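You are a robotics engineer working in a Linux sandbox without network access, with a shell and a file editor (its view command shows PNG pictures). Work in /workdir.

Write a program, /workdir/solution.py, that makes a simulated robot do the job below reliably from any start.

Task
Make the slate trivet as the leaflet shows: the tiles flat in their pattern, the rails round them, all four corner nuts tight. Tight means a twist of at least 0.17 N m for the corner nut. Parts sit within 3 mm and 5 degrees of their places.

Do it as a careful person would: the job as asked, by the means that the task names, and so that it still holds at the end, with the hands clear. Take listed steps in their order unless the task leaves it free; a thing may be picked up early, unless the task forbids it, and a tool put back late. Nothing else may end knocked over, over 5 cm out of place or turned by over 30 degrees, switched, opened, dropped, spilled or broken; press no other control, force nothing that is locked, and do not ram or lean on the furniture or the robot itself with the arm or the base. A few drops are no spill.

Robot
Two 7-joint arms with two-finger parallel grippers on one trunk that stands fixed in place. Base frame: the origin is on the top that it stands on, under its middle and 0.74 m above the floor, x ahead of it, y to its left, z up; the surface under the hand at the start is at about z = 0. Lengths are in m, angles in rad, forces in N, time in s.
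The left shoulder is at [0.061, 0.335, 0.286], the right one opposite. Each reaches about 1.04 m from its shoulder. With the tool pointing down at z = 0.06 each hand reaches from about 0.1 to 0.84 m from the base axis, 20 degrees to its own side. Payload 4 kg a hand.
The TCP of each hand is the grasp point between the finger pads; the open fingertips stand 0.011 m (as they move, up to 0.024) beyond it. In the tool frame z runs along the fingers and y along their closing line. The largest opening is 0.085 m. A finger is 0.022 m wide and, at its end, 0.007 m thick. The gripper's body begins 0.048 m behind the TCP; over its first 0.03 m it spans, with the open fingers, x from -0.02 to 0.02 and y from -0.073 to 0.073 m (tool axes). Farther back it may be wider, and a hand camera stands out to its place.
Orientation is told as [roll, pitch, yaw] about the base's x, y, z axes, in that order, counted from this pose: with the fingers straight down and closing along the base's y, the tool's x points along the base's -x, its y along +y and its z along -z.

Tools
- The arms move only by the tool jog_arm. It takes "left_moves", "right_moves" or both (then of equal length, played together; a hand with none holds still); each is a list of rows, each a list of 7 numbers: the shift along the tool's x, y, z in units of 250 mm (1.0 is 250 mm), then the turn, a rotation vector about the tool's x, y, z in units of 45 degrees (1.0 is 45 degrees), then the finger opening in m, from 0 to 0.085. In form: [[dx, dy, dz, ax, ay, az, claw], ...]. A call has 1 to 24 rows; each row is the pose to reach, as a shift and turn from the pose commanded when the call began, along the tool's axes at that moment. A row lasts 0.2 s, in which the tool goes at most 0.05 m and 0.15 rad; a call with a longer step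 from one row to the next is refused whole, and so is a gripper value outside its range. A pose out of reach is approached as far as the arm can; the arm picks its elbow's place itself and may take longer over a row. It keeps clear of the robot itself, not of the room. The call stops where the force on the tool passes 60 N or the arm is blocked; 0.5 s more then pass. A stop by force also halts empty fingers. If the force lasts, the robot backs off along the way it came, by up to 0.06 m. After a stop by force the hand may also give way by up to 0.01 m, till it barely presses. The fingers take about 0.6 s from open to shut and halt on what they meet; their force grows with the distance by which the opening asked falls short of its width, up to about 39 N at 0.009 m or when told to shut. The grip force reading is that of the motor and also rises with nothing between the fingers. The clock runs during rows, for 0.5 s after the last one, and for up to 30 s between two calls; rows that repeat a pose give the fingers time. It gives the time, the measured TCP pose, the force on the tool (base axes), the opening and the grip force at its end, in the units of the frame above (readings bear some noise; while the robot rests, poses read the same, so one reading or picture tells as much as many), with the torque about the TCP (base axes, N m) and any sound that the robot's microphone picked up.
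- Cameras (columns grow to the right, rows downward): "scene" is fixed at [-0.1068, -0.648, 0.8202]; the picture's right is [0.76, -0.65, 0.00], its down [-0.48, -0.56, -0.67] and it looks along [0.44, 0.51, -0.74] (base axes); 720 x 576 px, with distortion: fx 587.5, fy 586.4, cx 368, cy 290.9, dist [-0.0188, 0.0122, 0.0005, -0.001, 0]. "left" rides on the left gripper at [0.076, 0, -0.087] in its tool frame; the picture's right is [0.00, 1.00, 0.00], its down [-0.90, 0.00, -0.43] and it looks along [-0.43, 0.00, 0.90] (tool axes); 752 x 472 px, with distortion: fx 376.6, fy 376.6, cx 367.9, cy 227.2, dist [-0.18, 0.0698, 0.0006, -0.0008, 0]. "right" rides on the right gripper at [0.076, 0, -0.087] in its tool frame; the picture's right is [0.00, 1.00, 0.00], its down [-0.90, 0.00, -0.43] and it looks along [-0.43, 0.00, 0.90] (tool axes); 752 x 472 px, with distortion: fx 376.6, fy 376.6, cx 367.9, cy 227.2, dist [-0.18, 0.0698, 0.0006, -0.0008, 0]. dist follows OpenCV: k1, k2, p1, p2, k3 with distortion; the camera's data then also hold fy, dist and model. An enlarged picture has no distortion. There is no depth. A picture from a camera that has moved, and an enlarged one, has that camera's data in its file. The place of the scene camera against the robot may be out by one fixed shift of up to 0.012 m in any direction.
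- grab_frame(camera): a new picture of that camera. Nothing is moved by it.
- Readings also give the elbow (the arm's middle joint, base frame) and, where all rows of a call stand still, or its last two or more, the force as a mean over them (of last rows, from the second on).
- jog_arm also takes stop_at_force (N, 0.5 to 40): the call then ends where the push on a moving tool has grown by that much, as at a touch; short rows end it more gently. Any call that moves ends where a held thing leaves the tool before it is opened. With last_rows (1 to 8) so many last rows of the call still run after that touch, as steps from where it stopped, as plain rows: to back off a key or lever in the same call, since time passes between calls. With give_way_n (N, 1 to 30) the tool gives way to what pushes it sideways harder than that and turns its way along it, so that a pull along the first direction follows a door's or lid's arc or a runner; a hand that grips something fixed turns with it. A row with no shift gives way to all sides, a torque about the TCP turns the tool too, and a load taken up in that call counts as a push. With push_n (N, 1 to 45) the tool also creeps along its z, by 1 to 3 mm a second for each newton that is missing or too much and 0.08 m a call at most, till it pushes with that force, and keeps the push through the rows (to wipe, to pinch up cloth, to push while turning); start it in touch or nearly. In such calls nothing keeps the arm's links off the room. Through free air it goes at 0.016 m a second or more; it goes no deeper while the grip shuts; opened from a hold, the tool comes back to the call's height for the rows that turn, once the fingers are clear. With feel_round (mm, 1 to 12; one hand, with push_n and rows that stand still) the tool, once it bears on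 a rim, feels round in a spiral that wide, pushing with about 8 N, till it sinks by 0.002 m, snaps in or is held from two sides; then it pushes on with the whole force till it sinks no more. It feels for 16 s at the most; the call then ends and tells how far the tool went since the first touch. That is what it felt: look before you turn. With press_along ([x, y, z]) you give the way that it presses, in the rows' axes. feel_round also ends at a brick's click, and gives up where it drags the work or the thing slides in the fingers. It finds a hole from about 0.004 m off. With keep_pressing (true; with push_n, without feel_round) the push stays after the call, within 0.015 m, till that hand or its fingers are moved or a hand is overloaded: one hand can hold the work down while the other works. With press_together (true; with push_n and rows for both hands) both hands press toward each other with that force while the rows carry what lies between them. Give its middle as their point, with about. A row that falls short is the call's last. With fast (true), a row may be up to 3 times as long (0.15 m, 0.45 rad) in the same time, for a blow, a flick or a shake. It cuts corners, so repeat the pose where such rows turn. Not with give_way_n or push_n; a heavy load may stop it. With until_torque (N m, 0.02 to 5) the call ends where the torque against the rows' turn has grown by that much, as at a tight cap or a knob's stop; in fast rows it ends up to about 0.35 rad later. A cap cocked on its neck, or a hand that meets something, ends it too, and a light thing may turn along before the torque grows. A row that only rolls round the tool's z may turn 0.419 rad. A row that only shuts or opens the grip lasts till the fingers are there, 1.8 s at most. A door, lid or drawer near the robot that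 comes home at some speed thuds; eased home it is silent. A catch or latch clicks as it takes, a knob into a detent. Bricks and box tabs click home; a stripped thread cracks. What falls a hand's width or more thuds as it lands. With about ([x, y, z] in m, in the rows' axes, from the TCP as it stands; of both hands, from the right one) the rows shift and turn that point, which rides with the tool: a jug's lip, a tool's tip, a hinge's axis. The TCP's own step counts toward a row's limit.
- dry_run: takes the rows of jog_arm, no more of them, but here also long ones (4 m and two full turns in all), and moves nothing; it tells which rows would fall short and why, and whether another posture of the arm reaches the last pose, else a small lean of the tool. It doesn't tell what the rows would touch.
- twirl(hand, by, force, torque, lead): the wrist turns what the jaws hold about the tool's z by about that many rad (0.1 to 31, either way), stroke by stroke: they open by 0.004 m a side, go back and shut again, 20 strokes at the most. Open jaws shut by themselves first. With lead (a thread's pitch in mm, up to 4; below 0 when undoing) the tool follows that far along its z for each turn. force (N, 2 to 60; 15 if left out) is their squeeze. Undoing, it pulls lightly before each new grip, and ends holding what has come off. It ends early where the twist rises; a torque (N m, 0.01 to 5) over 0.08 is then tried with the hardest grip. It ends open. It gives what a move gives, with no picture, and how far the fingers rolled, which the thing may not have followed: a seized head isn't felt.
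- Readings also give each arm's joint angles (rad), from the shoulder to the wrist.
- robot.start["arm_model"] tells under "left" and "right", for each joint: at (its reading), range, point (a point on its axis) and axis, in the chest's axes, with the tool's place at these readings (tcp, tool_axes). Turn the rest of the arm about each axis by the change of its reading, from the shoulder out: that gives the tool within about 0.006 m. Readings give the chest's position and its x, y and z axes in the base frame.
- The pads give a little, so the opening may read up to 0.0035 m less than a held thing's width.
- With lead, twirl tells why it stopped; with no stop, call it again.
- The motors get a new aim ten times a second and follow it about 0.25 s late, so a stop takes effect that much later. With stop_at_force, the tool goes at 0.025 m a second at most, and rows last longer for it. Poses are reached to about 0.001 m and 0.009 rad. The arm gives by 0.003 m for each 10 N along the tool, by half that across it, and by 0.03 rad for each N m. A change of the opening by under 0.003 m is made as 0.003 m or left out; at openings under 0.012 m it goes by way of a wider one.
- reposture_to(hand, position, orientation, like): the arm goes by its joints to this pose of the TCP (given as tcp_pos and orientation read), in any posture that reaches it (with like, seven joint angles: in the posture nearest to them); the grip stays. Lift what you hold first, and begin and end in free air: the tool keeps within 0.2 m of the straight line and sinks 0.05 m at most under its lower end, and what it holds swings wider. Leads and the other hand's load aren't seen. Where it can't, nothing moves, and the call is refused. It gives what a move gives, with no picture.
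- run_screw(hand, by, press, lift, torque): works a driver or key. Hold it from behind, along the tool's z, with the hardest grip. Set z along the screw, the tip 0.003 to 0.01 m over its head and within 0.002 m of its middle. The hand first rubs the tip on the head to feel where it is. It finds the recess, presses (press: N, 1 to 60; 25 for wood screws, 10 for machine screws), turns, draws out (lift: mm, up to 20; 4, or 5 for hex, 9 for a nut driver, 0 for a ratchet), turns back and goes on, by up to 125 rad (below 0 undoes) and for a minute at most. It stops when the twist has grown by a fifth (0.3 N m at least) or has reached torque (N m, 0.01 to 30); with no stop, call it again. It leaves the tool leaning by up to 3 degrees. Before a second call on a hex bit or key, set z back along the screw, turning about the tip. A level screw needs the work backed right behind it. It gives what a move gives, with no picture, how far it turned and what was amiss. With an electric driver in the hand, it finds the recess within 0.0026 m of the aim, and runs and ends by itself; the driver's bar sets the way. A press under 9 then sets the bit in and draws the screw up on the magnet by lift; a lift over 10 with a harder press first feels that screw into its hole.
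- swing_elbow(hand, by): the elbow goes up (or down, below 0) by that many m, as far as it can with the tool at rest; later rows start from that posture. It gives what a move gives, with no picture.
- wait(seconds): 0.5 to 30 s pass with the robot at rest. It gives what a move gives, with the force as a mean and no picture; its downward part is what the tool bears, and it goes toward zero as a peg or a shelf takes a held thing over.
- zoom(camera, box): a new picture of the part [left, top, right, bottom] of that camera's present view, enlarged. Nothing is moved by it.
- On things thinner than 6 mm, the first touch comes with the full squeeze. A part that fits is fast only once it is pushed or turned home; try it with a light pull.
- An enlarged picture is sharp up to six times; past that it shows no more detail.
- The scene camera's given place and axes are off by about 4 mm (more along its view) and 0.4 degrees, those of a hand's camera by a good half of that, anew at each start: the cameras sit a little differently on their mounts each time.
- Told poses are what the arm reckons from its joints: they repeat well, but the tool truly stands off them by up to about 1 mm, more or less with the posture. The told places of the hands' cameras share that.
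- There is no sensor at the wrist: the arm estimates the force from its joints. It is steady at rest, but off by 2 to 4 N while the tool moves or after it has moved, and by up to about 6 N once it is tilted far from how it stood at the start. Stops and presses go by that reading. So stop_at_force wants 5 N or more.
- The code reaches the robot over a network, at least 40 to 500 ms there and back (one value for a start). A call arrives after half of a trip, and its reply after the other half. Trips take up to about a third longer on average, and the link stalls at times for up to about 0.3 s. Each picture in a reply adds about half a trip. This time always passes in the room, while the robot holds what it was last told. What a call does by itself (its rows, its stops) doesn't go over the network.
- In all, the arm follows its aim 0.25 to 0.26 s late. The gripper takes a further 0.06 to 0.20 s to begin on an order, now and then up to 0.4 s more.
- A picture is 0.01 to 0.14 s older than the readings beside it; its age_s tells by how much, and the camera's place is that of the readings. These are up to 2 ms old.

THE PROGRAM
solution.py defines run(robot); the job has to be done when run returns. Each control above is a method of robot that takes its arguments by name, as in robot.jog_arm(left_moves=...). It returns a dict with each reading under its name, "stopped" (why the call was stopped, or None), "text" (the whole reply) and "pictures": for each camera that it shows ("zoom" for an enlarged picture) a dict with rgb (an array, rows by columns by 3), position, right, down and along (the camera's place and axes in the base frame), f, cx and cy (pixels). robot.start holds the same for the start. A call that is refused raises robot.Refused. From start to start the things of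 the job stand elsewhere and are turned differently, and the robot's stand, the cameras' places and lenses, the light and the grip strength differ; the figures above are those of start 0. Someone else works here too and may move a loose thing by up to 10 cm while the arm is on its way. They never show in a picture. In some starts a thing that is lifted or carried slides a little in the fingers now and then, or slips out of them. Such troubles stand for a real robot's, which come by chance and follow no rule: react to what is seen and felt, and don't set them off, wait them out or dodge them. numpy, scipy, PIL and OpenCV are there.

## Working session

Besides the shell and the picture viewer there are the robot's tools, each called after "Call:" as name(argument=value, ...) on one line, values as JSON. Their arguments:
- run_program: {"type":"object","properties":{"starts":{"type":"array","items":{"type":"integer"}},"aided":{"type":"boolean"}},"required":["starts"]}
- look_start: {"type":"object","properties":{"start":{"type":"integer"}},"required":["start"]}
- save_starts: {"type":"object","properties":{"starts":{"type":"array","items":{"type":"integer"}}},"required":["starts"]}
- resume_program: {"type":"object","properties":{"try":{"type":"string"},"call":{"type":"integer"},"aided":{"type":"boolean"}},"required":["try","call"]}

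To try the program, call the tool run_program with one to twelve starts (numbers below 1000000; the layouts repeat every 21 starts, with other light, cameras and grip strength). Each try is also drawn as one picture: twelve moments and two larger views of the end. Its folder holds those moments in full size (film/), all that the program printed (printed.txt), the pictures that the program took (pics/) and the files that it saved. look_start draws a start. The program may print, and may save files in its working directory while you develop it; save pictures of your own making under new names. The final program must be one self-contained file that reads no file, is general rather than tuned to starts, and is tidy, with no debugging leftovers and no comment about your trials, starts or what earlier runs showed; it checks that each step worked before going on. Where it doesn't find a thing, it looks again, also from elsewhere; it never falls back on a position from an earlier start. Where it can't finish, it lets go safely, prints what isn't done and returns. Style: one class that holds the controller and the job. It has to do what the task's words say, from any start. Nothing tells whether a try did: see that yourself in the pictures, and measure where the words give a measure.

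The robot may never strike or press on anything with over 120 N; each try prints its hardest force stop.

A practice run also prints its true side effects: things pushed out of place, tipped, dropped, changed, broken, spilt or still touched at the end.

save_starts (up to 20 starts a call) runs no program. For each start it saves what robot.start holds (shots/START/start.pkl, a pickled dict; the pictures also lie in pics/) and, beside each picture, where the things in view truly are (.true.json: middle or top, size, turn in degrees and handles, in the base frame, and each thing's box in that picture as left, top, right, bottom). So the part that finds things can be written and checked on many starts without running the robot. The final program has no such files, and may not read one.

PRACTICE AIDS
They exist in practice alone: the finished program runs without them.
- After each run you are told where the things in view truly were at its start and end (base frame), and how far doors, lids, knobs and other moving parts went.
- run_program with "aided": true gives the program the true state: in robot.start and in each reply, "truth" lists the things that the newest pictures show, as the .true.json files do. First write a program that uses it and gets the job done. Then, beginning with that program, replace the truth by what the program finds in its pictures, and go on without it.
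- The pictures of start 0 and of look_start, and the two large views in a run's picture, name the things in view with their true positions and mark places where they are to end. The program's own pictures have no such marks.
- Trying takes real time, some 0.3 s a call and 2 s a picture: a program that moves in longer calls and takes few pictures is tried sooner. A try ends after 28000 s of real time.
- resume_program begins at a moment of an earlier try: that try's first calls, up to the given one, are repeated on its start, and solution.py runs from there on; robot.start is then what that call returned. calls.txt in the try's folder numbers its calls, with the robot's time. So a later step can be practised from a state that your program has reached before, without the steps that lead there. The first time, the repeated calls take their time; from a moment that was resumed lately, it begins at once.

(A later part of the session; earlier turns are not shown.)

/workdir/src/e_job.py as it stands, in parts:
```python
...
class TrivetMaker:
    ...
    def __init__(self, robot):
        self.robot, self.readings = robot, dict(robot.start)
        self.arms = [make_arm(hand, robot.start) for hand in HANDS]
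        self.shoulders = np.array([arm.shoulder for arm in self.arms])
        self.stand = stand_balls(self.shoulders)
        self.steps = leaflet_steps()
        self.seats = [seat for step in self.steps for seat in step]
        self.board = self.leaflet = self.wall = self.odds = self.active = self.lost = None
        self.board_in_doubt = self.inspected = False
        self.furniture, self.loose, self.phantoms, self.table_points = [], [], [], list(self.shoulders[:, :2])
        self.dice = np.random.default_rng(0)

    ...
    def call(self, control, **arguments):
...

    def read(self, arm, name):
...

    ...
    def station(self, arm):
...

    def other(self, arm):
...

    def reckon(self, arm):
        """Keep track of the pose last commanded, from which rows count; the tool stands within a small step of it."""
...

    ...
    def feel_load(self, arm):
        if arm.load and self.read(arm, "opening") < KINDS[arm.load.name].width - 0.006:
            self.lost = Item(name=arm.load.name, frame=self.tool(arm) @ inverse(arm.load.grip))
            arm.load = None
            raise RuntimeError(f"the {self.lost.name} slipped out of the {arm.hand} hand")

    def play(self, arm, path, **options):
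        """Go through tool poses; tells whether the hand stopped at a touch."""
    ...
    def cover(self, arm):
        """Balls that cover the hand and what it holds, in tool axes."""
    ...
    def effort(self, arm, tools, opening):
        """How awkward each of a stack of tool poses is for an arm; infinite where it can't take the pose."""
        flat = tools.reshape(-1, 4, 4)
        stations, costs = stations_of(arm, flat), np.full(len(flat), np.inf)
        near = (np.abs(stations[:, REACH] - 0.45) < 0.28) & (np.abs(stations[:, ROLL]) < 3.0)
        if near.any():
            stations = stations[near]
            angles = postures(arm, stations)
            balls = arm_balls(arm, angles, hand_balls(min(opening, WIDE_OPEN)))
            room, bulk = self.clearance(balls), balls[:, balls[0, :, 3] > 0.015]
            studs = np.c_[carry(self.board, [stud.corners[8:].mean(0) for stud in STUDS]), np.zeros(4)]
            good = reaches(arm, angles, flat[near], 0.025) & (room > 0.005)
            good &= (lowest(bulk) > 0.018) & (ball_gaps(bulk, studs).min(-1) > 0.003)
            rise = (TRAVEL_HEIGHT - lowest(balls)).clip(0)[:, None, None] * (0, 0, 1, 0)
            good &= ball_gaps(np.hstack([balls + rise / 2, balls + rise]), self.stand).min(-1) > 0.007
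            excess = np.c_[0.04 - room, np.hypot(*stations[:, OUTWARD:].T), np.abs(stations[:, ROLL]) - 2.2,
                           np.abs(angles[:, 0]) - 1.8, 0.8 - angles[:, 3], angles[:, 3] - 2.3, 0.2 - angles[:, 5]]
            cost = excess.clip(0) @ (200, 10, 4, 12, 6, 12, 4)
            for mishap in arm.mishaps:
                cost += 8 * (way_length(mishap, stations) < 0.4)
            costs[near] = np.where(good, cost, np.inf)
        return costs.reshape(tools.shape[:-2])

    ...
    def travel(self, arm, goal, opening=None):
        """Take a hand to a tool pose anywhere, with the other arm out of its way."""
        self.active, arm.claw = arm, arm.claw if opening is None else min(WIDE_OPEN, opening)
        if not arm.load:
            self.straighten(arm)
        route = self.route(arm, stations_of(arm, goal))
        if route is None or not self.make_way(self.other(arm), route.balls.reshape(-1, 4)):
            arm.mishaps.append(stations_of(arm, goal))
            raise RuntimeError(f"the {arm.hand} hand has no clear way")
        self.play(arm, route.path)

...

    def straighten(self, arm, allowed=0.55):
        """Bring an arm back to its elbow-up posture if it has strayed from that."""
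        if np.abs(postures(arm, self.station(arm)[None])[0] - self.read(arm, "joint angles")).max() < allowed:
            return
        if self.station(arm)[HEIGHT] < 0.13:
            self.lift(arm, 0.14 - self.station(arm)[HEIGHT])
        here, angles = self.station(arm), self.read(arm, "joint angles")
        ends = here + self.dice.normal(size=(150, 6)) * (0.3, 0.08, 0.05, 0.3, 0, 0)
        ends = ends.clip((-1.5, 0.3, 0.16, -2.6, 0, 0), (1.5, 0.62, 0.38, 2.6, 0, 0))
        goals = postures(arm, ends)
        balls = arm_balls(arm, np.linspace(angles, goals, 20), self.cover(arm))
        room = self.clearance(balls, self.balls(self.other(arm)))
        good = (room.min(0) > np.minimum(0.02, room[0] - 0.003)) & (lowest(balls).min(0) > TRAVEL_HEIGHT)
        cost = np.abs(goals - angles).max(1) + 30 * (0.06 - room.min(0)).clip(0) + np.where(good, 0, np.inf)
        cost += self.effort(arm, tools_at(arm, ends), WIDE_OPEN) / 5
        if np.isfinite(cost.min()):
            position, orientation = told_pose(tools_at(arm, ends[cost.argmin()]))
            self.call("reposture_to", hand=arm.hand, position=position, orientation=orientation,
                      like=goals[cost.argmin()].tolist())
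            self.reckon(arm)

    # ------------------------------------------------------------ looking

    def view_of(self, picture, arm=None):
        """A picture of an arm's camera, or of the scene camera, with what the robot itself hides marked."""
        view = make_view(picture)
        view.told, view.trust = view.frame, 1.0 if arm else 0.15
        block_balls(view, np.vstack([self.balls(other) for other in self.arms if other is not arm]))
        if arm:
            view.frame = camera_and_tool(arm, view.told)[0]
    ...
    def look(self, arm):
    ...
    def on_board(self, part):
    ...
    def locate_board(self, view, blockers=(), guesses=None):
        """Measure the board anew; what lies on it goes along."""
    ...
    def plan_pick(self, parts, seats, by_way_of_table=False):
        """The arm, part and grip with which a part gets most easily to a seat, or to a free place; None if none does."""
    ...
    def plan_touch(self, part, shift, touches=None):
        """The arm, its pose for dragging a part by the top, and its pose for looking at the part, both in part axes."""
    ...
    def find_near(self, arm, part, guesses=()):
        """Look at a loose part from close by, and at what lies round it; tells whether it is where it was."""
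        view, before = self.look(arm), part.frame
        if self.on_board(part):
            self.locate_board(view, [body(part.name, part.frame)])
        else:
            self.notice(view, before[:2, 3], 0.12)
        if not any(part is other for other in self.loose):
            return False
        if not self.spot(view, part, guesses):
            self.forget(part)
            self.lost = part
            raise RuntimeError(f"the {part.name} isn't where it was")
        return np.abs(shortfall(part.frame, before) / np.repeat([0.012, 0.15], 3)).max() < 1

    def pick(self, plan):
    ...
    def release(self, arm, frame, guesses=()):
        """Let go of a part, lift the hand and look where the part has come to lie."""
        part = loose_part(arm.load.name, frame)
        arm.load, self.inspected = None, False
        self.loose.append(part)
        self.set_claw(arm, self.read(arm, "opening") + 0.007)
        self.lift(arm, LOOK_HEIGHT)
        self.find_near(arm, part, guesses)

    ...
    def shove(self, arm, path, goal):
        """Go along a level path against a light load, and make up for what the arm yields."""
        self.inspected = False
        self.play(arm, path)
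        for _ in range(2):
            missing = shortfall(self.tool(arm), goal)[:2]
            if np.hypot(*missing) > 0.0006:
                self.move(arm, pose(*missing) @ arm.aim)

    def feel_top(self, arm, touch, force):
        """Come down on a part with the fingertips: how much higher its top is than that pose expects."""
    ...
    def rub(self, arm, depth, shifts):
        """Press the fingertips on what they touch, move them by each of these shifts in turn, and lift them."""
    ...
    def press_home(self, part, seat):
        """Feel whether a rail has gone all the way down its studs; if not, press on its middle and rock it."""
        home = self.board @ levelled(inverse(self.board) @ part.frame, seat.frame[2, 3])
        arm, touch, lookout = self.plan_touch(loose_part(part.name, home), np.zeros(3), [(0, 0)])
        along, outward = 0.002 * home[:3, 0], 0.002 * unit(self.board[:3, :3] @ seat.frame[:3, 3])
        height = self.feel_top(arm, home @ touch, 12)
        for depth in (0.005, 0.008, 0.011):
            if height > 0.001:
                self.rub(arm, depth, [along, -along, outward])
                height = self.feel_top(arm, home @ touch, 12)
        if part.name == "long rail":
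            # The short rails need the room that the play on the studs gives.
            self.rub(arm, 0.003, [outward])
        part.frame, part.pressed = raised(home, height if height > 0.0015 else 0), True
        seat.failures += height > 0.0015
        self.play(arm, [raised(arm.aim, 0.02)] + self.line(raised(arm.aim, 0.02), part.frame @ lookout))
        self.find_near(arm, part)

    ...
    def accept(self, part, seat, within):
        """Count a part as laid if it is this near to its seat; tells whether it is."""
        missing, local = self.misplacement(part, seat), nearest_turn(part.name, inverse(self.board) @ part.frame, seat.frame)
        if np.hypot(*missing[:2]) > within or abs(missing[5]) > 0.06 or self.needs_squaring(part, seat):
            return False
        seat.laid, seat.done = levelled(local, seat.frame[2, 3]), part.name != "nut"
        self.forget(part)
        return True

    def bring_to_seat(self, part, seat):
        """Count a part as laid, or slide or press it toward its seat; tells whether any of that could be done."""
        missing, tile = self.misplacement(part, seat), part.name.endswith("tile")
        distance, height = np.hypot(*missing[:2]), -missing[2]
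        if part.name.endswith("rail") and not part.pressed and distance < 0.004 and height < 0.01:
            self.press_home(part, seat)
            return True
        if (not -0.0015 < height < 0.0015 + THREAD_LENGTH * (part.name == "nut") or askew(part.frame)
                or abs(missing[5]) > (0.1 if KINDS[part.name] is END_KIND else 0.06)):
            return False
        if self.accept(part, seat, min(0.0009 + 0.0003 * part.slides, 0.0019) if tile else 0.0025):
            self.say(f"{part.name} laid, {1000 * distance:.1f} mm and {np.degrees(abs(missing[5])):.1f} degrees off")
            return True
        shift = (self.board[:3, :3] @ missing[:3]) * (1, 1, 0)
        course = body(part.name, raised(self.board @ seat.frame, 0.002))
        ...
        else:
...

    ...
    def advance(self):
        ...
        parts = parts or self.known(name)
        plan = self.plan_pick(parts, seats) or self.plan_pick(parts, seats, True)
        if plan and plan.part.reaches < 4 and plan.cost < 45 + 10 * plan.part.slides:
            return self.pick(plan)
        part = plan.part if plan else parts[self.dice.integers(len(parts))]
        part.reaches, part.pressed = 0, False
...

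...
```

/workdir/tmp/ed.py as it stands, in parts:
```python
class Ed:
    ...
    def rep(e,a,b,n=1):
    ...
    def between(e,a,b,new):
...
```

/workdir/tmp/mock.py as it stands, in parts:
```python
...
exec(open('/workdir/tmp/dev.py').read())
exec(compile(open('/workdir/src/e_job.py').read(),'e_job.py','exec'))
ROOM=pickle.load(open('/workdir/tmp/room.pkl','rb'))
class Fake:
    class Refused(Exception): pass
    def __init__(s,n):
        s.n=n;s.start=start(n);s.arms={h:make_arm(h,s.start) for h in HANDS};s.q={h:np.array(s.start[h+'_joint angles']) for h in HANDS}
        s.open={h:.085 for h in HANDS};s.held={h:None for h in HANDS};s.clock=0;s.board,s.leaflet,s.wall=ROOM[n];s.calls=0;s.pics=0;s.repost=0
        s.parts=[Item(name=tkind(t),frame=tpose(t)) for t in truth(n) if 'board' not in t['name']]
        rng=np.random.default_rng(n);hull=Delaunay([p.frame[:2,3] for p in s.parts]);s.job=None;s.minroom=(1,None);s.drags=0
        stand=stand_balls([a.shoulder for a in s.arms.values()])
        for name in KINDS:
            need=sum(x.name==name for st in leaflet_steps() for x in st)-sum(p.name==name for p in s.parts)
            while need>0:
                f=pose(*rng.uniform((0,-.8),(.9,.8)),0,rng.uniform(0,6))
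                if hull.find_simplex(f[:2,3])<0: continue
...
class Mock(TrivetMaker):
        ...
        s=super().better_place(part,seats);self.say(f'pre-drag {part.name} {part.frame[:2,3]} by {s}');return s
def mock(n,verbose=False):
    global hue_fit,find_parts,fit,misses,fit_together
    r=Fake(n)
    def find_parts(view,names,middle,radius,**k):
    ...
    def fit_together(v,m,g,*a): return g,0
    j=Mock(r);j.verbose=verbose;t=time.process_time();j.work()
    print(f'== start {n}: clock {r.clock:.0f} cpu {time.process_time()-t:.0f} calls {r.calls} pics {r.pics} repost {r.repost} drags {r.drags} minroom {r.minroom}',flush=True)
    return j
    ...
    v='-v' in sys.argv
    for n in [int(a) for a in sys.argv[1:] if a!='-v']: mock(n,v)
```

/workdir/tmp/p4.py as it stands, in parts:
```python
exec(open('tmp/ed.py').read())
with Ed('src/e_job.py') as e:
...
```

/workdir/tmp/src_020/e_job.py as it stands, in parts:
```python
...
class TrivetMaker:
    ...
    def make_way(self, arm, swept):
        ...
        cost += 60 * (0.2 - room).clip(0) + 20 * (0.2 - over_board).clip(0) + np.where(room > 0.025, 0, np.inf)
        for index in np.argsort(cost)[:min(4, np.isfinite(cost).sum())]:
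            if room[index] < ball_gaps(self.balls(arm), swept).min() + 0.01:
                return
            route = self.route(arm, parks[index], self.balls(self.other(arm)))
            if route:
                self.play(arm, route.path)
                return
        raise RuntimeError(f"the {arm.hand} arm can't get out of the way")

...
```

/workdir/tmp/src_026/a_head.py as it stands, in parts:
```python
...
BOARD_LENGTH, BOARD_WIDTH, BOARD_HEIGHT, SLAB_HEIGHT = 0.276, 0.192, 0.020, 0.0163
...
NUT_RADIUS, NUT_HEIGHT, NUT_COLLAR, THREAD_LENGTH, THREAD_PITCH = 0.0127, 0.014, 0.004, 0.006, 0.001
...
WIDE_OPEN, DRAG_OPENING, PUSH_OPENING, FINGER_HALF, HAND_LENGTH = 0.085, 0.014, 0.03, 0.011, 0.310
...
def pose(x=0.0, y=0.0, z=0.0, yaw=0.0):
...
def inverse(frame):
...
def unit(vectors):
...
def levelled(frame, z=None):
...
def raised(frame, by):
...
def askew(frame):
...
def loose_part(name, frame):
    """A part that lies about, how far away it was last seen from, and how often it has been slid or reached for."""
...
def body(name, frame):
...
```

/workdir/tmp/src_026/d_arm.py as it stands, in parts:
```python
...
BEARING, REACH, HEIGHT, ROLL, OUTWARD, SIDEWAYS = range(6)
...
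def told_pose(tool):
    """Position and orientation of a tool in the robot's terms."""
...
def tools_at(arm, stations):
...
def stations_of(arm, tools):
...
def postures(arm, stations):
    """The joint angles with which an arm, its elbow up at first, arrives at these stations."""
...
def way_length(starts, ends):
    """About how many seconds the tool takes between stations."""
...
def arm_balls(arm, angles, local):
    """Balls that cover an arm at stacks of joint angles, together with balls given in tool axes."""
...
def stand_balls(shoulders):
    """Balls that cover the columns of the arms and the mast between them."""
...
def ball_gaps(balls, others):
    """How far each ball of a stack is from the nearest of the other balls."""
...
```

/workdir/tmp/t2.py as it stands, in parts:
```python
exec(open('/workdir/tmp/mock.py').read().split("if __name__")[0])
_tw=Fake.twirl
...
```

```bash
cd /workdir && python tmp/rp.py 26_26 428 496 | cut -c1-125 | grep -v "wait"; grep -n "" runs/026_start26/printed.txt | sed -n 13,20p
```

```text
428 613.8 grab r 0  [358.9 -1.7 99.1 | -0.00 0.29 99.52] op 0.0140 gf 0 F [-0.4  0.8  0.9] Tz -0.08  ['472_right.png']
429 615.4 jog_ r 4  [483.6 -30.0 140.1 | -0.00 -0.11 108.69] op 0.0853 gf 0 F [0.1 0.6 0.9] Tz -0.04  
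430 615.4 grab r 0  [483.6 -30.0 140.1 | -0.00 -0.11 108.69] op 0.0853 gf 0 F [0.1 0.6 0.9] Tz -0.04  ['474_right.png']
431 620.9 jog_ r 16  [917.7 -85.0 64.8 | -0.23 65.78 -176.07] op 0.0135 gf 0 F [-3.2  2.1  0.3] Tz -0.24  
432 620.9 grab r 0  [917.7 -85.0 64.8 | -0.23 65.78 -176.07] op 0.0135 gf 0 F [-3.2  2.1  0.3] Tz -0.24  ['477_right.png']
433 623.1 jog_ r 4  [986.4 -82.2 54.9 | -0.29 57.93 -176.30] op 0.0135 gf 0 F [-3.3  4.1  1.4] Tz -0.53  
434 624.9 jog_ r 6 {'stop_at_force': 6} [985.3 -81.9 37.3 | -0.17 57.87 -176.13] op 0.0140 gf 0 F [-3.6  3.1 -0.1] Tz -0.44 s
435 628.8 jog_ r 17  [920.3 21.4 37.3 | -0.11 57.47 -176.13] op 0.0135 gf 0 F [-0.9  2.8  2. ] Tz -0.36  
436 629.6 jog_ r 1  [920.9 22.1 37.3 | -0.11 57.47 -176.13] op 0.0135 gf 0 F [-1.5  2.8  2.8] Tz -0.39  
437 631.5 jog_ r 3  [862.9 17.4 76.0 | 0.17 57.01 -176.13] op 0.0135 gf 0 F [-2.4  2.7  0.8] Tz -0.39  
438 631.5 grab r 0  [862.9 17.4 76.0 | 0.17 57.01 -176.13] op 0.0135 gf 0 F [-2.4  2.7  0.8] Tz -0.39  ['483_right.png']
439 635.5 jog_ r 13  [485.4 -67.7 141.3 | -0.11 0.00 -103.30] op 0.0853 gf 0 F [0.2 0.1 0.2] Tz -0.05  
440 635.5 grab r 0  [485.4 -67.7 141.3 | -0.11 0.00 -103.30] op 0.0853 gf 0 F [0.2 0.1 0.2] Tz -0.05  ['485_right.png']
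441 640.8 jog_ l 16  [889.8 154.7 82.5 | 0.11 34.03 167.13] op 0.0140 gf 0 F [-1.5 -1.7 -0.5] Tz 0.16  
442 640.8 grab l 0  [889.8 154.7 82.5 | 0.11 34.03 167.13] op 0.0140 gf 0 F [-1.5 -1.7 -0.5] Tz 0.16  ['487_left.png']
443 642.5 jog_ l 3  [924.0 146.7 52.7 | 0.11 34.38 167.07] op 0.0140 gf 0 F [-2.1 -0.7 -1.2] Tz 0.14  
444 644.3 jog_ l 5 {'stop_at_force': 6} [924.1 146.2 42.3 | 0.11 34.72 167.02] op 0.0140 gf 0 F [-0.3 -1.7  0.1] Tz 0.14 stop
445 646.8 jog_ l 10  [899.7 209.7 42.2 | -0.11 34.72 167.13] op 0.0145 gf 0 F [-0.3 -3.3  2. ] Tz 0.25  
446 647.6 jog_ l 1  [899.7 210.2 42.2 | 0.00 34.61 167.02] op 0.0145 gf 0 F [-0.8 -3.7  2.3] Tz 0.27  
447 649.3 jog_ l 2  [866.6 217.6 79.9 | -0.11 34.21 167.07] op 0.0140 gf 0 F [-0.5 -1.6 -0.1] Tz 0.18  
448 649.3 grab l 0  [866.6 217.6 79.9 | -0.11 34.21 167.07] op 0.0140 gf 0 F [-0.5 -1.6 -0.1] Tz 0.18  ['493_left.png']
449 653.0 jog_ r 12  [117.2 -61.9 196.0 | 0.11 0.11 -149.71] op 0.0853 gf 0 F [-0.1  0.8 -0.5] Tz 0.01  
450 656.3 jog_ l 14  [496.7 -30.0 141.1 | 0.00 0.06 68.47] op 0.0853 gf 0 F [-0.3 -1.4  0.1] Tz 0.02  
451 656.3 grab l 0  [496.7 -30.0 141.1 | 0.00 0.06 68.47] op 0.0853 gf 0 F [-0.3 -1.4  0.1] Tz 0.02  ['497_left.png']
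452 661.2 jog_ l 14  [866.8 222.9 82.9 | 0.17 34.32 158.48] op 0.0135 gf 0 F [-1.6 -1.3  0.2] Tz 0.01  
453 661.2 grab l 0  [866.8 222.9 82.9 | 0.17 34.32 158.48] op 0.0135 gf 0 F [-1.6 -1.3  0.2] Tz 0.01  ['499_left.png']
454 663.8 jog_ l 3  [900.5 211.3 50.7 | 0.17 34.32 158.48] op 0.0135 gf 0 F [-0.4 -0.9 -0.9] Tz 0.16  
455 665.3 jog_ l 4 {'stop_at_force': 6} [901.1 211.1 42.2 | 0.00 34.66 158.42] op 0.0135 gf 0 F [-1.6 -0.8 -0.1] Tz 0.17 stop
456 669.0 jog_ l 16  [788.4 242.7 42.2 | -0.11 34.38 158.37] op 0.0135 gf 0 F [ 0.4 -1.1  0.9] Tz 0.09  
457 669.8 jog_ l 1  [788.6 242.9 42.2 | -0.11 34.21 158.31] op 0.0135 gf 0 F [-1.3 -1.5  1.4] Tz 0.08  
458 670.9 jog_ l 2  [755.6 255.0 81.4 | -0.23 34.32 158.31] op 0.0135 gf 0 F [-1.  -2.  -0.5] Tz 0.22  
459 670.9 grab l 0  [755.6 255.0 81.4 | -0.23 34.32 158.31] op 0.0135 gf 0 F [-1.  -2.  -0.5] Tz 0.22  ['505_left.png']
460 674.5 jog_ l 12  [494.7 -30.6 139.5 | -0.11 -0.29 76.60] op 0.0853 gf 0 F [-1.4 -1.3 -0.8] Tz 0.03  
461 674.5 grab l 0  [494.7 -30.6 139.5 | -0.11 -0.29 76.60] op 0.0853 gf 0 F [-1.4 -1.3 -0.8] Tz 0.03  ['507_left.png']
462 680.8 jog_ l 24  [759.5 142.9 108.6 | 9.97 -22.98 -112.93] op 0.0565 gf 0 F [ 0.4  0.  -1.5] Tz -0.03  
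463 682.4 jog_ l 4  [798.4 196.8 103.7 | -0.11 -28.71 -81.99] op 0.0565 gf 0 F [ 0.2 -1.4 -1.3] Tz 0.03  
464 682.4 grab l 0  [798.4 196.8 103.7 | -0.11 -28.71 -81.99] op 0.0565 gf 0 F [ 0.2 -1.4 -1.3] Tz 0.03  ['510_left.png']
465 683.6 jog_ l 2  [798.6 197.6 55.3 | -0.11 -28.82 -82.10] op 0.0425 gf 0 F [-0.7 -0.4 -0.8] Tz 0.12  
466 685.2 jog_ l 5 {'stop_at_force': 8} [798.1 197.1 33.4 | -0.06 -28.71 -81.99] op 0.0425 gf 0 F [ 0.2 -0.4 -1.4] Tz 0.13  
467 686.5 jog_ l 1  [798.1 197.2 33.0 | -0.17 -28.71 -81.99] op 0.0260 gf 27 F [ 0.  -0.3 -1.5] Tz 0.14  
468 689.4 jog_ l 7  [667.7 290.6 103.1 | -0.11 -28.71 -86.00] op 0.0260 gf 27 F [-1.   0.1 -3. ] Tz 0.01  
469 689.4 grab l 0  [667.7 290.6 103.1 | -0.11 -28.71 -86.00] op 0.0260 gf 27 F [-1.   0.1 -3. ] Tz 0.01  ['515_left.png']
470 691.1 jog_ l 1  [667.5 291.5 63.4 | -0.11 -28.71 -86.00] op 0.0260 gf 27 F [-0.2  0.1 -1.7] Tz -0.05  
471 693.4 jog_ l 8 {'stop_at_force': 7} [667.2 291.2 33.1 | -0.11 -28.82 -86.00] op 0.0260 gf 27 F [-0.1 -0.7 -0.3] Tz 0.06 s
472 694.4 jog_ l 1  [667.2 291.2 33.0 | -0.11 -28.82 -86.00] op 0.0328 gf 0 F [ 0.  -0.7 -0.7] Tz 0.05  
473 695.3 jog_ l 2  [666.1 291.0 102.7 | -0.11 -28.71 -86.00] op 0.0328 gf 0 F [-0.1 -1.  -2. ] Tz -0.10  
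474 695.3 grab l 0  [666.1 291.0 102.7 | -0.11 -28.71 -86.00] op 0.0328 gf 0 F [-0.1 -1.  -2. ] Tz -0.10  ['521_left.png']
475 698.7 jog_ l 12  [483.0 -68.0 138.9 | -0.23 0.23 -111.38] op 0.0853 gf 0 F [-0.3 -1.2 -0.2] Tz 0.02  
476 698.7 grab l 0  [483.0 -68.0 138.9 | -0.23 0.23 -111.38] op 0.0853 gf 0 F [-0.3 -1.2 -0.2] Tz 0.02  ['523_left.png']
477 702.2 jog_ l 11  [668.9 285.2 101.9 | 0.00 -0.11 -86.29] op 0.0560 gf 0 F [-0.1 -0.4 -0.4] Tz 0.09  
478 702.2 grab l 0  [668.9 285.2 101.9 | 0.00 -0.11 -86.29] op 0.0560 gf 0 F [-0.1 -0.4 -0.4] Tz 0.09  ['525_left.png']
479 703.5 jog_ l 2  [668.6 284.6 54.5 | 0.23 0.23 -86.17] op 0.0420 gf 0 F [-0.6 -1.  -0.2] Tz 0.03  
480 705.0 jog_ l 5 {'stop_at_force': 8} [668.8 284.1 32.1 | 0.23 0.23 -86.17] op 0.0420 gf 0 F [-0.6 -0.9  0.7] Tz 0.10  
481 706.7 jog_ l 1  [668.7 284.0 32.6 | 0.23 0.23 -86.17] op 0.0260 gf 27 F [-0.1 -0.1  2.5] Tz 0.10  
482 709.5 jog_ l 11  [615.7 -50.6 94.0 | 0.00 -0.11 -95.63] op 0.0260 gf 27 F [ 0.3 -1.8 -1.5] Tz -0.08  
483 709.5 grab l 0  [615.7 -50.6 94.0 | 0.00 -0.11 -95.63] op 0.0260 gf 27 F [ 0.3 -1.8 -1.5] Tz -0.08  ['530_left.png']
484 710.8 jog_ l 1  [614.5 -52.3 86.0 | -0.11 -0.29 -95.63] op 0.0260 gf 27 F [ 1.  -1.1 -0.5] Tz 0.10  
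485 711.8 jog_ l 2  [614.9 -51.5 86.6 | 0.17 0.23 -95.40] op 0.0260 gf 27 F [-0.5  0.  -0.7] Tz 0.02  
486 711.8 grab l 0  [614.9 -51.5 86.6 | 0.17 0.23 -95.40] op 0.0260 gf 27 F [-0.5  0.  -0.7] Tz 0.02  ['533_left.png']
487 712.8 jog_ l 2  [614.0 -51.8 85.8 | 0.00 -0.23 -95.51] op 0.0260 gf 27 F [ 0.2 -1.  -0.6] Tz 0.02  
488 712.8 grab l 0  [614.0 -51.8 85.8 | 0.00 -0.23 -95.51] op 0.0260 gf 27 F [ 0.2 -1.  -0.6] Tz 0.02  ['535_left.png']
489 715.4 jog_ l 6 {'stop_at_force': 8} [614.5 -51.5 58.4 | 0.00 -0.23 -95.51] op 0.0260 gf 27 F [ 0.6 -1.3  0.1] Tz 0.13  
490 716.4 jog_ l 1  [614.6 -51.6 58.5 | 0.00 -0.23 -95.51] op 0.0328 gf 0 F [ 0.5 -1.2  0.5] Tz 0.12  
491 717.5 jog_ l 2  [615.5 -51.5 128.3 | 0.00 -0.23 -95.51] op 0.0328 gf 0 F [ 0.5 -0.8 -0.3] Tz 0.09  
492 717.5 grab l 0  [615.5 -51.5 128.3 | 0.00 -0.23 -95.51] op 0.0328 gf 0 F [ 0.5 -0.8 -0.3] Tz 0.09  ['539_left.png']
493 719.8 jog_ l 6  [612.9 -61.3 69.7 | -0.11 0.23 -125.13] op 0.0140 gf 0 F [-0.7 -1.5 -0.1] Tz 0.02  
494 721.5 jog_ l 5 {'stop_at_force': 12} [613.4 -61.4 60.2 | -0.17 0.23 -125.13] op 0.0135 gf 0 F [-1.5 -0.8  2.2] Tz -0.03 s
495 722.6 jog_ l 2  [592.8 -89.7 99.6 | 0.23 0.29 -125.48] op 0.0140 gf 0 F [-0.1 -0.7 -0.3] Tz -0.03  
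496 722.6 grab l 0  [592.8 -89.7 99.6 | 0.23 0.29 -125.48] op 0.0140 gf 0 F [-0.1 -0.7 -0.3] Tz -0.03  ['543_left.png']
13:  475.8 s  [323] black tile laid, 0.7 mm and 0.2 degrees off
14:  522.4 s  [358] black tile laid, 0.6 mm and 0.0 degrees off
15:  547.5 s  [377] grey tile laid, 0.6 mm and 0.0 degrees off
16:  578.5 s  [397] grey tile laid, 0.8 mm and 0.1 degrees off
17:  613.8 s  [428] short rail laid, 1.8 mm and 0.1 degrees off
18:  722.6 s  [496] short rail laid, 1.1 mm and 0.0 degrees off
19:  734.8 s  [509] nut laid, 0.9 mm and 0.0 degrees off
20:  952.3 s  [551] nut tight
```

```bash
cd /workdir && cat > tmp/p1.py <<'E'
exec(open('tmp/ed.py').read())
with Ed('src/e_job.py') as e:
    # two arms
    e.rep('''                           np.abs(angles[:, 0]) - 1.8, 0.8 - angles[:, 3], angles[:, 3] - 2.3, 0.2 - angles[:, 5]]
            cost = excess.clip(0) @ (200, 10, 4, 12, 6, 12, 4)''','''                           np.abs(angles[:, 0]) - 1.8, 0.8 - angles[:, 3], angles[:, 3] - 2.3, 0.2 - angles[:, 5],
                           0.28 - np.hypot(*(flat[near, :2, 3] - self.other(arm).shoulder[:2]).T)]
            cost = excess.clip(0) @ (200, 10, 4, 12, 6, 12, 4, 400)''')
    e.between('''        route = self.route(arm, stations_of(arm, goal))
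''','''    def straighten(''','''        end, idle = stations_of(arm, goal), self.other(arm)
        route = self.route(arm, end)
        if route and not self.make_way(idle, route.balls.reshape(-1, 4)):
            route = self.route(arm, end, self.balls(idle))
        if route is None:
            arm.mishaps.append(end)
            self.make_way(arm, self.balls(idle) + (0, 0, 0, 0.15))
            raise RuntimeError(f"the {arm.hand} hand has no clear way")
        self.play(arm, route.path)

    def make_way(self, arm, swept):
        """Park an arm clear of the balls that the other will sweep; tells whether it is clear."""
        if ball_gaps(self.balls(arm), swept).min() > 0.05:
            return True
        self.straighten(arm)
        here, gap = self.station(arm), ball_gaps(self.balls(arm), swept).min()
        for count, bearing, near, high in ((300, 1.6, 0.27, 0.42), (900, 1.9, 0.19, 0.55)):
            parks = self.dice.uniform((-bearing, near, 0.15, -2.2, 0, 0), (bearing, 0.5, high, 2.2, 0, 0), (count, 6))
            parks[::2, ROLL] = np.clip(here[ROLL], -2, 2)
            balls = arm_balls(arm, postures(arm, parks), self.cover(arm))
            room, over_board = (np.array([ball_gaps(park, others).min() for park in balls])
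                                for others in (swept, np.c_[self.board[None, :3, 3], 0.2]))
            cost = self.effort(arm, tools_at(arm, parks), WIDE_OPEN) + way_length(here, parks)
            cost += 60 * (0.2 - room).clip(0) + 20 * (0.2 - over_board).clip(0) + np.where(room > max(0.025, gap), 0, np.inf)
            for index in np.argsort(cost)[:min(4, np.isfinite(cost).sum())]:
                route = self.route(arm, parks[index], self.balls(self.other(arm)))
                if route:
                    self.play(arm, route.path)
                    return True
        return gap > 0.025

''')
    e.between('''        if np.isfinite(cost.min()):
            position''','''    # ------------------------------------------------------------ looking''','''        for index in np.argsort(cost)[:min(4, np.isfinite(cost).sum())]:
            position, orientation = told_pose(tools_at(arm, ends[index]))
            with suppress(self.robot.Refused):
                self.call("reposture_to", hand=arm.hand, position=position, orientation=orientation, like=goals[index].tolist())
                self.reckon(arm)
                return

''')
    # guesses ride with the board
    e.rep('''        view, before = self.look(arm), part.frame
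        if self.on_board(part):
            self.locate_board(view, [body(part.name, part.frame)])
''','''        view, before = self.look(arm), part.frame
        if self.on_board(part):
            self.locate_board(view, [body(part.name, part.frame)])
            guesses = [part.frame @ inverse(before) @ guess for guess in guesses]
''')
    e.rep('''        if (not -0.0015 < height < 0.0015 + THREAD_LENGTH * (part.name == "nut") or askew(part.frame)
''','''        if (height > (0.004 if tile else 0.0015 + THREAD_LENGTH * (part.name == "nut")) or askew(part.frame)
''')
    e.between('''        home = self.board @ levelled(inverse(self.board) @ part.frame, seat.frame[2, 3])
''','''        self.play(arm, [raised(arm.aim, 0.02)]''','''        home = levelled(part.frame, BOARD_HEIGHT)
        arm, touch, lookout = self.plan_touch(loose_part(part.name, home), np.zeros(3), [(0, 0)])
        along, outward = 0.0025 * home[:3, 0], 0.002 * unit(self.board[:3, :3] @ seat.frame[:3, 3])
        height = self.feel_top(arm, home @ touch, 12)
        for depth in (0.006, 0.009, 0.012, 0.012):
            if height > 0.0015:
                self.rub(arm, depth, [along, -along, outward])
                height = self.feel_top(arm, home @ touch, 12)
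        if part.name == "long rail":
            # The short rails need the room that the play on the studs gives.
            self.rub(arm, 0.003, [outward])
        stuck = height > 0.0015
        part.frame, part.pressed = self.board @ levelled(inverse(self.board) @ part.frame, height if stuck else 0), True
        seat.failures += stuck
''')
    # inspection is due after each part that is laid
    e.rep('''        arm.load, self.inspected = None, False
''','''        arm.load = None
''')
    e.rep('''        self.inspected = False
        self.play(arm, path)
''','''        self.play(arm, path)
''')
    e.rep('''        seat.laid, seat.done = levelled(local, seat.frame[2, 3]), part.name != "nut"
''','''        seat.laid, seat.done = levelled(local, seat.frame[2, 3]), part.name != "nut"
        self.inspected, self.detours = False, 0
''')
    e.rep('''        self.board_in_doubt = self.inspected = False
''','''        self.board_in_doubt, self.inspected, self.detours = False, False, 0
''')
    e.between('''        plan = self.plan_pick(parts, seats) or self.plan_pick''','''        part = plan.part if plan''','''        plan, limit = self.plan_pick(parts, seats), 45 + 10 * self.detours
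        if not plan or plan.cost > limit or plan.part.reaches > 3:
            self.detours += 1
            plan = min(filter(None, [plan, self.plan_pick(parts, seats, True)]), key=lambda plan: plan.cost, default=None)
        if plan and plan.part.reaches < 4 and plan.cost < limit:
            return self.pick(plan)
''')
E
python tmp/p1.py && python - <<'E'
s=open('/workdir/tmp/mock.py').read()
s=s.replace("def __init__(s,n):\n        s.n=n;","def __init__(s,n,seed=0):\n        s.n=n;")
s=s.replace("rng=np.random.default_rng(n);","rng=np.random.default_rng(n+1000*seed);")
s=s.replace("        stand=stand_balls([a.shoulder for a in s.arms.values()])\n","""        stand=stand_balls([a.shoulder for a in s.arms.values()])
        if seed:
            small=[p for p in s.parts if 'rail' not in p.name]
            for p,f in zip(small,rng.permutation([p.frame for p in small])): p.frame=f@pose(yaw=rng.uniform(0,6.3))
""")
s=s.replace("def mock(n,verbose=False):","def mock(n,verbose=False,seed=0):").replace("r=Fake(n)","r=Fake(n,seed)").replace("j=Mock(r);","j=Mock(r);j.dice=np.random.default_rng(seed);").replace("== start {n}:","== start {n}.{seed}:")
s=s.replace("for n in [int(a) for a in sys.argv[1:] if a!='-v']: mock(n,v)","for a in [a for a in sys.argv[1:] if a!='-v']: mock(int(a.split('.')[0]),v,int((a+'.0').split('.')[1]))")
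open('/workdir/tmp/mock.py','w').write(s)
E
cat > tmp/md.sh <<'E'
cd /workdir
export OMP_NUM_THREADS=1 OPENBLAS_NUM_THREADS=1
A="";B=""
for s in $1; do for n in $2; do A="$A $n.$s"; done; done
echo $A | tr ' ' '\n' | awk 'NR%2' | xargs python tmp/mock.py > tmp/m0.txt 2>&1 &
echo $A | tr ' ' '\n' | awk 'NR%2==0' | xargs python tmp/mock.py > tmp/m1.txt 2>&1; wait; cat tmp/m0.txt tmp/m1.txt | cut -c1-170 | grep -v "is finished"
E
python -c "
import pickle;print(sorted(pickle.load(open('/workdir/tmp/room.pkl','rb'))))"; time bash tmp/md.sh "0 1 2 3 4 5" "7 11 13 18"
```

```text
[0, 1, 2, 3, 4, 5, 6, 7, 8, 9, 10, 11, 12, 13, 14, 15, 16, 17, 18, 19, 21, 22, 26, 28, 36, 39]
  147.4 s  pre-drag orange tile [-0.023 -0.105] by [-0.024  0.008  0.   ]
  153.2 s  the left hand has no clear way
  157.9 s  pre-drag orange tile [-0.023 -0.105] by [ 0.072 -0.12   0.   ]
  423.0 s  costly pick grey tile [0.025 0.167] 32 left [-2.28  0.28  0.03 -0.54 -0.43  0.26] relay False
  437.1 s  the left hand has no clear way
  438.9 s  the left hand has no clear way
  439.4 s  the left hand has no clear way
  439.9 s  the left hand has no clear way
  440.4 s  the left hand has no clear way
  488.2 s  pre-drag grey tile [0.099 0.03 ] by [ 0.072 -0.056  0.   ]
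  564.7 s  pre-drag short rail [ 0.56 -0.24] by [ 0.016 -0.016  0.   ]
  824.5 s  costly pick nut [ 0.0557 -0.1416] 45 left [-1.58  0.47  0.03 -1.38 -0.    0.  ] relay False
 1058.3 s  relay nut
 1295.3 s  relay nut
== start 7.0: clock 1524 cpu 34 calls 477 pics 106 repost 6 drags 17 minroom (0.002, 489, 0.002)
  149.6 s  costly pick orange tile [ 0.066 -0.073] 31 left [-1.43  0.46  0.03  0.68 -0.19 -0.16] relay False
  308.9 s  costly pick beige tile [0.2009 0.2759] 35 left [-1.07  0.32  0.03  2.73 -0.73  0.32] relay True
  323.4 s  relay beige tile
  468.6 s  pre-drag grey tile [0.065 0.228] by [ 0.12  -0.104  0.   ]
== start 13.0: clock 1457 cpu 14 calls 443 pics 98 repost 8 drags 13 minroom (0.004, 164, 0.004)
  337.0 s  pre-drag beige tile [0.099 0.03 ] by [0.064 0.016 0.   ]
  441.5 s  pre-drag grey tile [0.025 0.167] by [ 0.072 -0.12   0.   ]
  508.0 s  the left hand has no clear way
  509.0 s  the left hand has no clear way
  509.5 s  the right hand has no clear way
  510.0 s  the right hand has no clear way
  510.5 s  the left hand has no clear way
  516.5 s  pre-drag grey tile [-0.023 -0.105] by [ 0.12  -0.112  0.   ]
  603.1 s  pre-drag short rail [ 0.56 -0.24] by [ 0.    -0.016  0.   ]
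 1069.1 s  costly pick nut [0.0991 0.1403] 38 right [ 1.49  0.47  0.03  1.31 -0.    0.  ] relay False
 1299.6 s  relay nut
== start 7.1: clock 1532 cpu 43 calls 467 pics 108 repost 8 drags 16 minroom (-0.004, 481, -0.004)
  308.8 s  pre-drag beige tile [0.065 0.228] by [ 0.104 -0.024  0.   ]
  317.3 s  costly pick beige tile [0.169 0.204] 53 right [ 1.38  0.55  0.02 -1.06 -0.    0.  ] relay False
  404.5 s  pre-drag grey tile [0.2009 0.2759] by [ 0.096 -0.096  0.   ]
  446.4 s  pre-drag grey tile [ 0.066 -0.073] by [0.12  0.008 0.   ]
  994.9 s  relay nut
 1239.2 s  relay nut
== start 13.1: clock 1476 cpu 24 calls 456 pics 106 repost 7 drags 16 minroom (-0.04, 454, 0.06)
  145.5 s  pre-drag orange tile [0.099 0.03 ] by [0.064 0.024 0.   ]
  200.5 s  the right hand has no clear way
  281.9 s  the left hand has no clear way
  319.5 s  costly pick beige tile [-0.023 -0.105] 33 left [-1.66  0.51  0.03  0.47 -0.22 -0.11] relay False
  359.4 s  pre-drag black tile [0.025 0.167] by [ 0.112 -0.08   0.   ]
  417.0 s  pre-drag black tile [ 0.0587 -0.1732] by [0.088 0.032 0.   ]
  542.9 s  pre-drag short rail [ 0.56 -0.24] by [ 0.    -0.016  0.   ]
 1221.6 s  costly pick nut [ 0.2077 -0.2117] 43 left [-1.3   0.56  0.03  0.45 -0.    0.  ] relay False
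== start 7.2: clock 1451 cpu 32 calls 441 pics 98 repost 8 drags 15 minroom (0.003, 146, 0.003)
  189.6 s  pre-drag green tile [0.065 0.228] by [ 0.04 -0.04  0.  ]
  378.1 s  pre-drag black tile [0.2009 0.2759] by [ 0.088 -0.064  0.   ]
  393.5 s  pre-drag black tile [0.2889 0.2119] by [-0.072 -0.072  0.   ]
  976.9 s  costly pick nut [0.0967 0.1373] 37 right [ 1.49  0.47  0.03  1.7  -0.    0.  ] relay False
 1194.8 s  costly pick nut [0.1882 0.1892] 40 right [ 1.33  0.53  0.03  2.15 -0.    0.  ] relay False
== start 13.2: clock 1425 cpu 20 calls 436 pics 98 repost 7 drags 14 minroom (-0.013, 324, -0.013)
  297.5 s  pre-drag beige tile [0.14  0.209] by [ 0.088 -0.112  0.   ]
  338.0 s  the left hand has no clear way
  339.0 s  the right hand has no clear way
  339.5 s  the left hand has no clear way
  340.0 s  the left hand has no clear way
  347.4 s  pre-drag beige tile [-0.023 -0.105] by [ 0.04  -0.096  0.   ]
  360.2 s  the right hand has no clear way
  362.2 s  costly pick beige tile [ 0.017 -0.201] 35 right [ 2.27  0.27  0.03  0.38 -0.47 -0.18] relay False
  362.2 s  the right hand has no clear way
  362.7 s  costly pick beige tile [ 0.017 -0.201] 42 right [ 2.27  0.27  0.03 -2.77 -0.47 -0.18] relay False
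  362.7 s  the right hand has no clear way
  363.2 s  costly pick beige tile [ 0.017 -0.201] 43 right [ 2.27  0.27  0.03  0.38 -0.47 -0.18] relay False
  363.2 s  the right hand has no clear way
  366.8 s  pre-drag beige tile [ 0.017 -0.201] by [0.112 0.096 0.   ]
  487.1 s  the left hand has no clear way
  488.1 s  the left hand has no clear way
  488.6 s  costly pick grey tile [0.025 0.167] 62 right [ 1.64  0.5   0.02  2.53 -0.    0.  ] relay False
  559.8 s  pre-drag short rail [ 0.56 -0.24] by [-0.008 -0.016  0.   ]
 1028.1 s  relay nut
 1259.3 s  relay nut
== start 7.3: clock 1489 cpu 52 calls 468 pics 108 repost 8 drags 17 minroom (-0.0, 227, -0.0)
  301.5 s  pre-drag beige tile [0.065 0.228] by [ 0.032 -0.08   0.   ]
  448.5 s  pre-drag grey tile [ 0.066 -0.073] by [0.104 0.008 0.   ]
 1184.3 s  costly pick nut [0.1544 0.1774] 43 right [ 1.39  0.52  0.03  1.98 -0.    0.  ] relay False
== start 13.3: clock 1409 cpu 14 calls 429 pics 95 repost 8 drags 13 minroom (0.006, 306, 0.006)
  228.4 s  costly pick green tile [0.025 0.167] 32 left [-1.46  0.3   0.03 -2.8  -0.47 -0.17] relay False
  414.5 s  pre-drag black tile [0.099 0.03 ] by [0.088 0.016 0.   ]
  496.7 s  the right hand has no clear way
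  497.7 s  the right hand has no clear way
  509.7 s  pre-drag grey tile [-0.023 -0.105] by [ 0.08 -0.04  0.  ]
  601.0 s  pre-drag short rail [ 0.56 -0.24] by [ 0.008 -0.016  0.   ]
 1307.2 s  relay nut
== start 7.4: clock 1538 cpu 24 calls 462 pics 104 repost 9 drags 15 minroom (-0.005, 858, -0.005)
  314.2 s  pre-drag beige tile [0.2009 0.2759] by [ 0.096 -0.096  0.   ]
  395.4 s  pre-drag black tile [0.065 0.228] by [ 0.048 -0.112  0.   ]
  487.9 s  costly pick grey tile [ 0.066 -0.073] 32 left [-1.42  0.46  0.03  0.75 -0.18 -0.17] relay False
 1010.0 s  costly pick nut [0.1581 0.1407] 31 right [ 1.37  0.48  0.03 -0.11 -0.    0.  ] relay False
 1240.1 s  relay nut
== start 13.4: clock 1471 cpu 17 calls 448 pics 101 repost 9 drags 14 minroom (-0.052, 324, 0.06)
  222.7 s  pre-drag green tile [-0.023 -0.105] by [ 0.12  -0.088  0.   ]
  369.1 s  costly pick beige tile [0.025 0.167] 33 left [-2.16  0.3   0.03 -0.45 -0.45  0.22] relay False
  498.0 s  pre-drag grey tile [0.099 0.03 ] by [0.096 0.    0.   ]
  577.7 s  pre-drag short rail [ 0.56 -0.24] by [ 0.    -0.016  0.   ]
  829.5 s  costly pick nut [0.1086 0.1282] 33 right [ 1.47  0.46  0.03  0.76 -0.    0.  ] relay False
 1060.6 s  relay nut
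 1294.7 s  relay nut
== start 7.5: clock 1524 cpu 26 calls 467 pics 105 repost 11 drags 16 minroom (-0.029, 377, -0.029)
  366.1 s  pre-drag black tile [0.065 0.228] by [-0.024 -0.048  0.   ]
  379.5 s  costly pick black tile [0.041 0.18 ] 37 left [-2.23  0.26  0.03 -0.53 -0.43  0.25] relay False
  379.5 s  the left hand has no clear way
  381.5 s  costly pick black tile [0.041 0.18 ] 40 left [-2.23  0.26  0.03 -0.53 -0.43  0.25] relay False
  401.0 s  the left hand has no clear way
  469.4 s  pre-drag grey tile [ 0.066 -0.073] by [0.112 0.12  0.   ]
 1215.0 s  costly pick nut [0.1353 0.1604] 42 right [ 1.42  0.5   0.03  2.12 -0.    0.  ] relay False
== start 13.5: clock 1438 cpu 27 calls 440 pics 98 repost 8 drags 13 minroom (-0.007, 399, -0.007)
  351.8 s  pre-drag black tile [ 0.929 -0.26 ] by [-0.12  -0.048  0.   ]
  939.1 s  costly pick nut [0.2158 0.1961] 39 right [ 1.28  0.55  0.03  0.23 -0.    0.  ] relay False
 1177.1 s  relay nut
== start 11.0: clock 1407 cpu 20 calls 426 pics 96 repost 4 drags 13 minroom (-0.012, 950, 0.054)
  279.8 s  costly pick beige tile [0.1246 0.1403] 37 right [ 1.44  0.47  0.02 -1.7  -0.    0.  ] relay False
  425.0 s  pre-drag grey tile [ 0.067 -0.163] by [0.112 0.088 0.   ]
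  503.8 s  relay short rail
== start 18.0: clock 1414 cpu 12 calls 430 pics 104 repost 5 drags 13 minroom (-0.012, 0, -0.012)
  362.8 s  the left hand has no clear way
  363.8 s  costly pick black tile [0.138 0.185] 31 left [-1.41  0.3   0.03 -0.36 -0.47  0.17] relay False
  363.8 s  the left hand has no clear way
  364.3 s  costly pick black tile [0.138 0.185] 39 left [-1.41  0.3   0.03 -0.36 -0.47  0.17] relay False
  364.3 s  the left hand has no clear way
  364.8 s  the left hand has no clear way
  365.3 s  costly pick black tile [0.138 0.185] 47 left [-1.41  0.3   0.03 -0.36 -0.47  0.17] relay False
  415.4 s  pre-drag black tile [ 0.929 -0.26 ] by [-0.12  -0.024  0.   ]
 1226.1 s  relay nut
== start 11.1: clock 1460 cpu 28 calls 444 pics 98 repost 8 drags 13 minroom (-0.008, 6, -0.008)
  281.5 s  costly pick beige tile [0.1246 0.1403] 38 right [ 1.44  0.48  0.02 -0.71 -0.    0.  ] relay True
  292.5 s  relay beige tile
  469.5 s  relay short rail
 1162.5 s  relay nut
== start 18.1: clock 1397 cpu 15 calls 432 pics 99 repost 4 drags 14 minroom (-0.012, 0, -0.012)
  316.7 s  pre-drag beige tile [ 0.929 -0.26 ] by [-0.12 -0.04  0.  ]
  990.9 s  costly pick nut [0.2473 0.2373] 38 right [ 1.25  0.6   0.03  0.68 -0.    0.  ] relay False
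 1228.1 s  relay nut
== start 11.2: clock 1455 cpu 22 calls 443 pics 103 repost 9 drags 13 minroom (-0.008, 6, -0.008)
  173.9 s  costly pick green tile [ 0.067 -0.163] 30 right [ 0.61  0.29  0.02  2.53 -0.65  0.46] relay True
  190.5 s  relay green tile
  313.6 s  the left hand has no clear way
  320.5 s  the left hand has no clear way
  321.0 s  the left hand has no clear way
  321.5 s  the left hand has no clear way
  510.1 s  relay short rail
  978.7 s  relay nut
 1212.3 s  relay nut
== start 18.2: clock 1440 cpu 26 calls 457 pics 105 repost 3 drags 16 minroom (-0.012, 0, -0.012)
  328.7 s  relay beige tile
== start 11.3: clock 1418 cpu 14 calls 431 pics 95 repost 7 drags 12 minroom (-0.008, 6, -0.008)
  457.5 s  relay short rail
== start 18.3: clock 1361 cpu 11 calls 412 pics 92 repost 3 drags 12 minroom (-0.012, 0, -0.012)
  201.1 s  relay green tile
== start 11.4: clock 1417 cpu 13 calls 425 pics 94 repost 6 drags 12 minroom (-0.008, 9, -0.008)
  281.1 s  pre-drag beige tile [ 0.067 -0.163] by [0.088 0.096 0.   ]
  350.2 s  costly pick black tile [ 0.1247 -0.0059] 37 right [ 1.24  0.55  0.03  2.95 -0.79  0.15] relay True
  363.9 s  relay black tile
  505.1 s  relay short rail
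  977.6 s  relay nut
 1210.6 s  relay nut
== start 18.4: clock 1445 cpu 17 calls 451 pics 106 repost 2 drags 17 minroom (-0.012, 0, -0.012)
  301.4 s  pre-drag beige tile [ 0.929 -0.26 ] by [-0.12   0.072  0.   ]
== start 11.5: clock 1385 cpu 14 calls 414 pics 93 repost 4 drags 12 minroom (-0.008, 5, -0.008)
  440.6 s  relay short rail
== start 18.5: clock 1343 cpu 10 calls 410 pics 92 repost 2 drags 12 minroom (-0.012, 0, -0.012)
real	5m31.227s
user	8m33.934s
sys	0m17.331s
```

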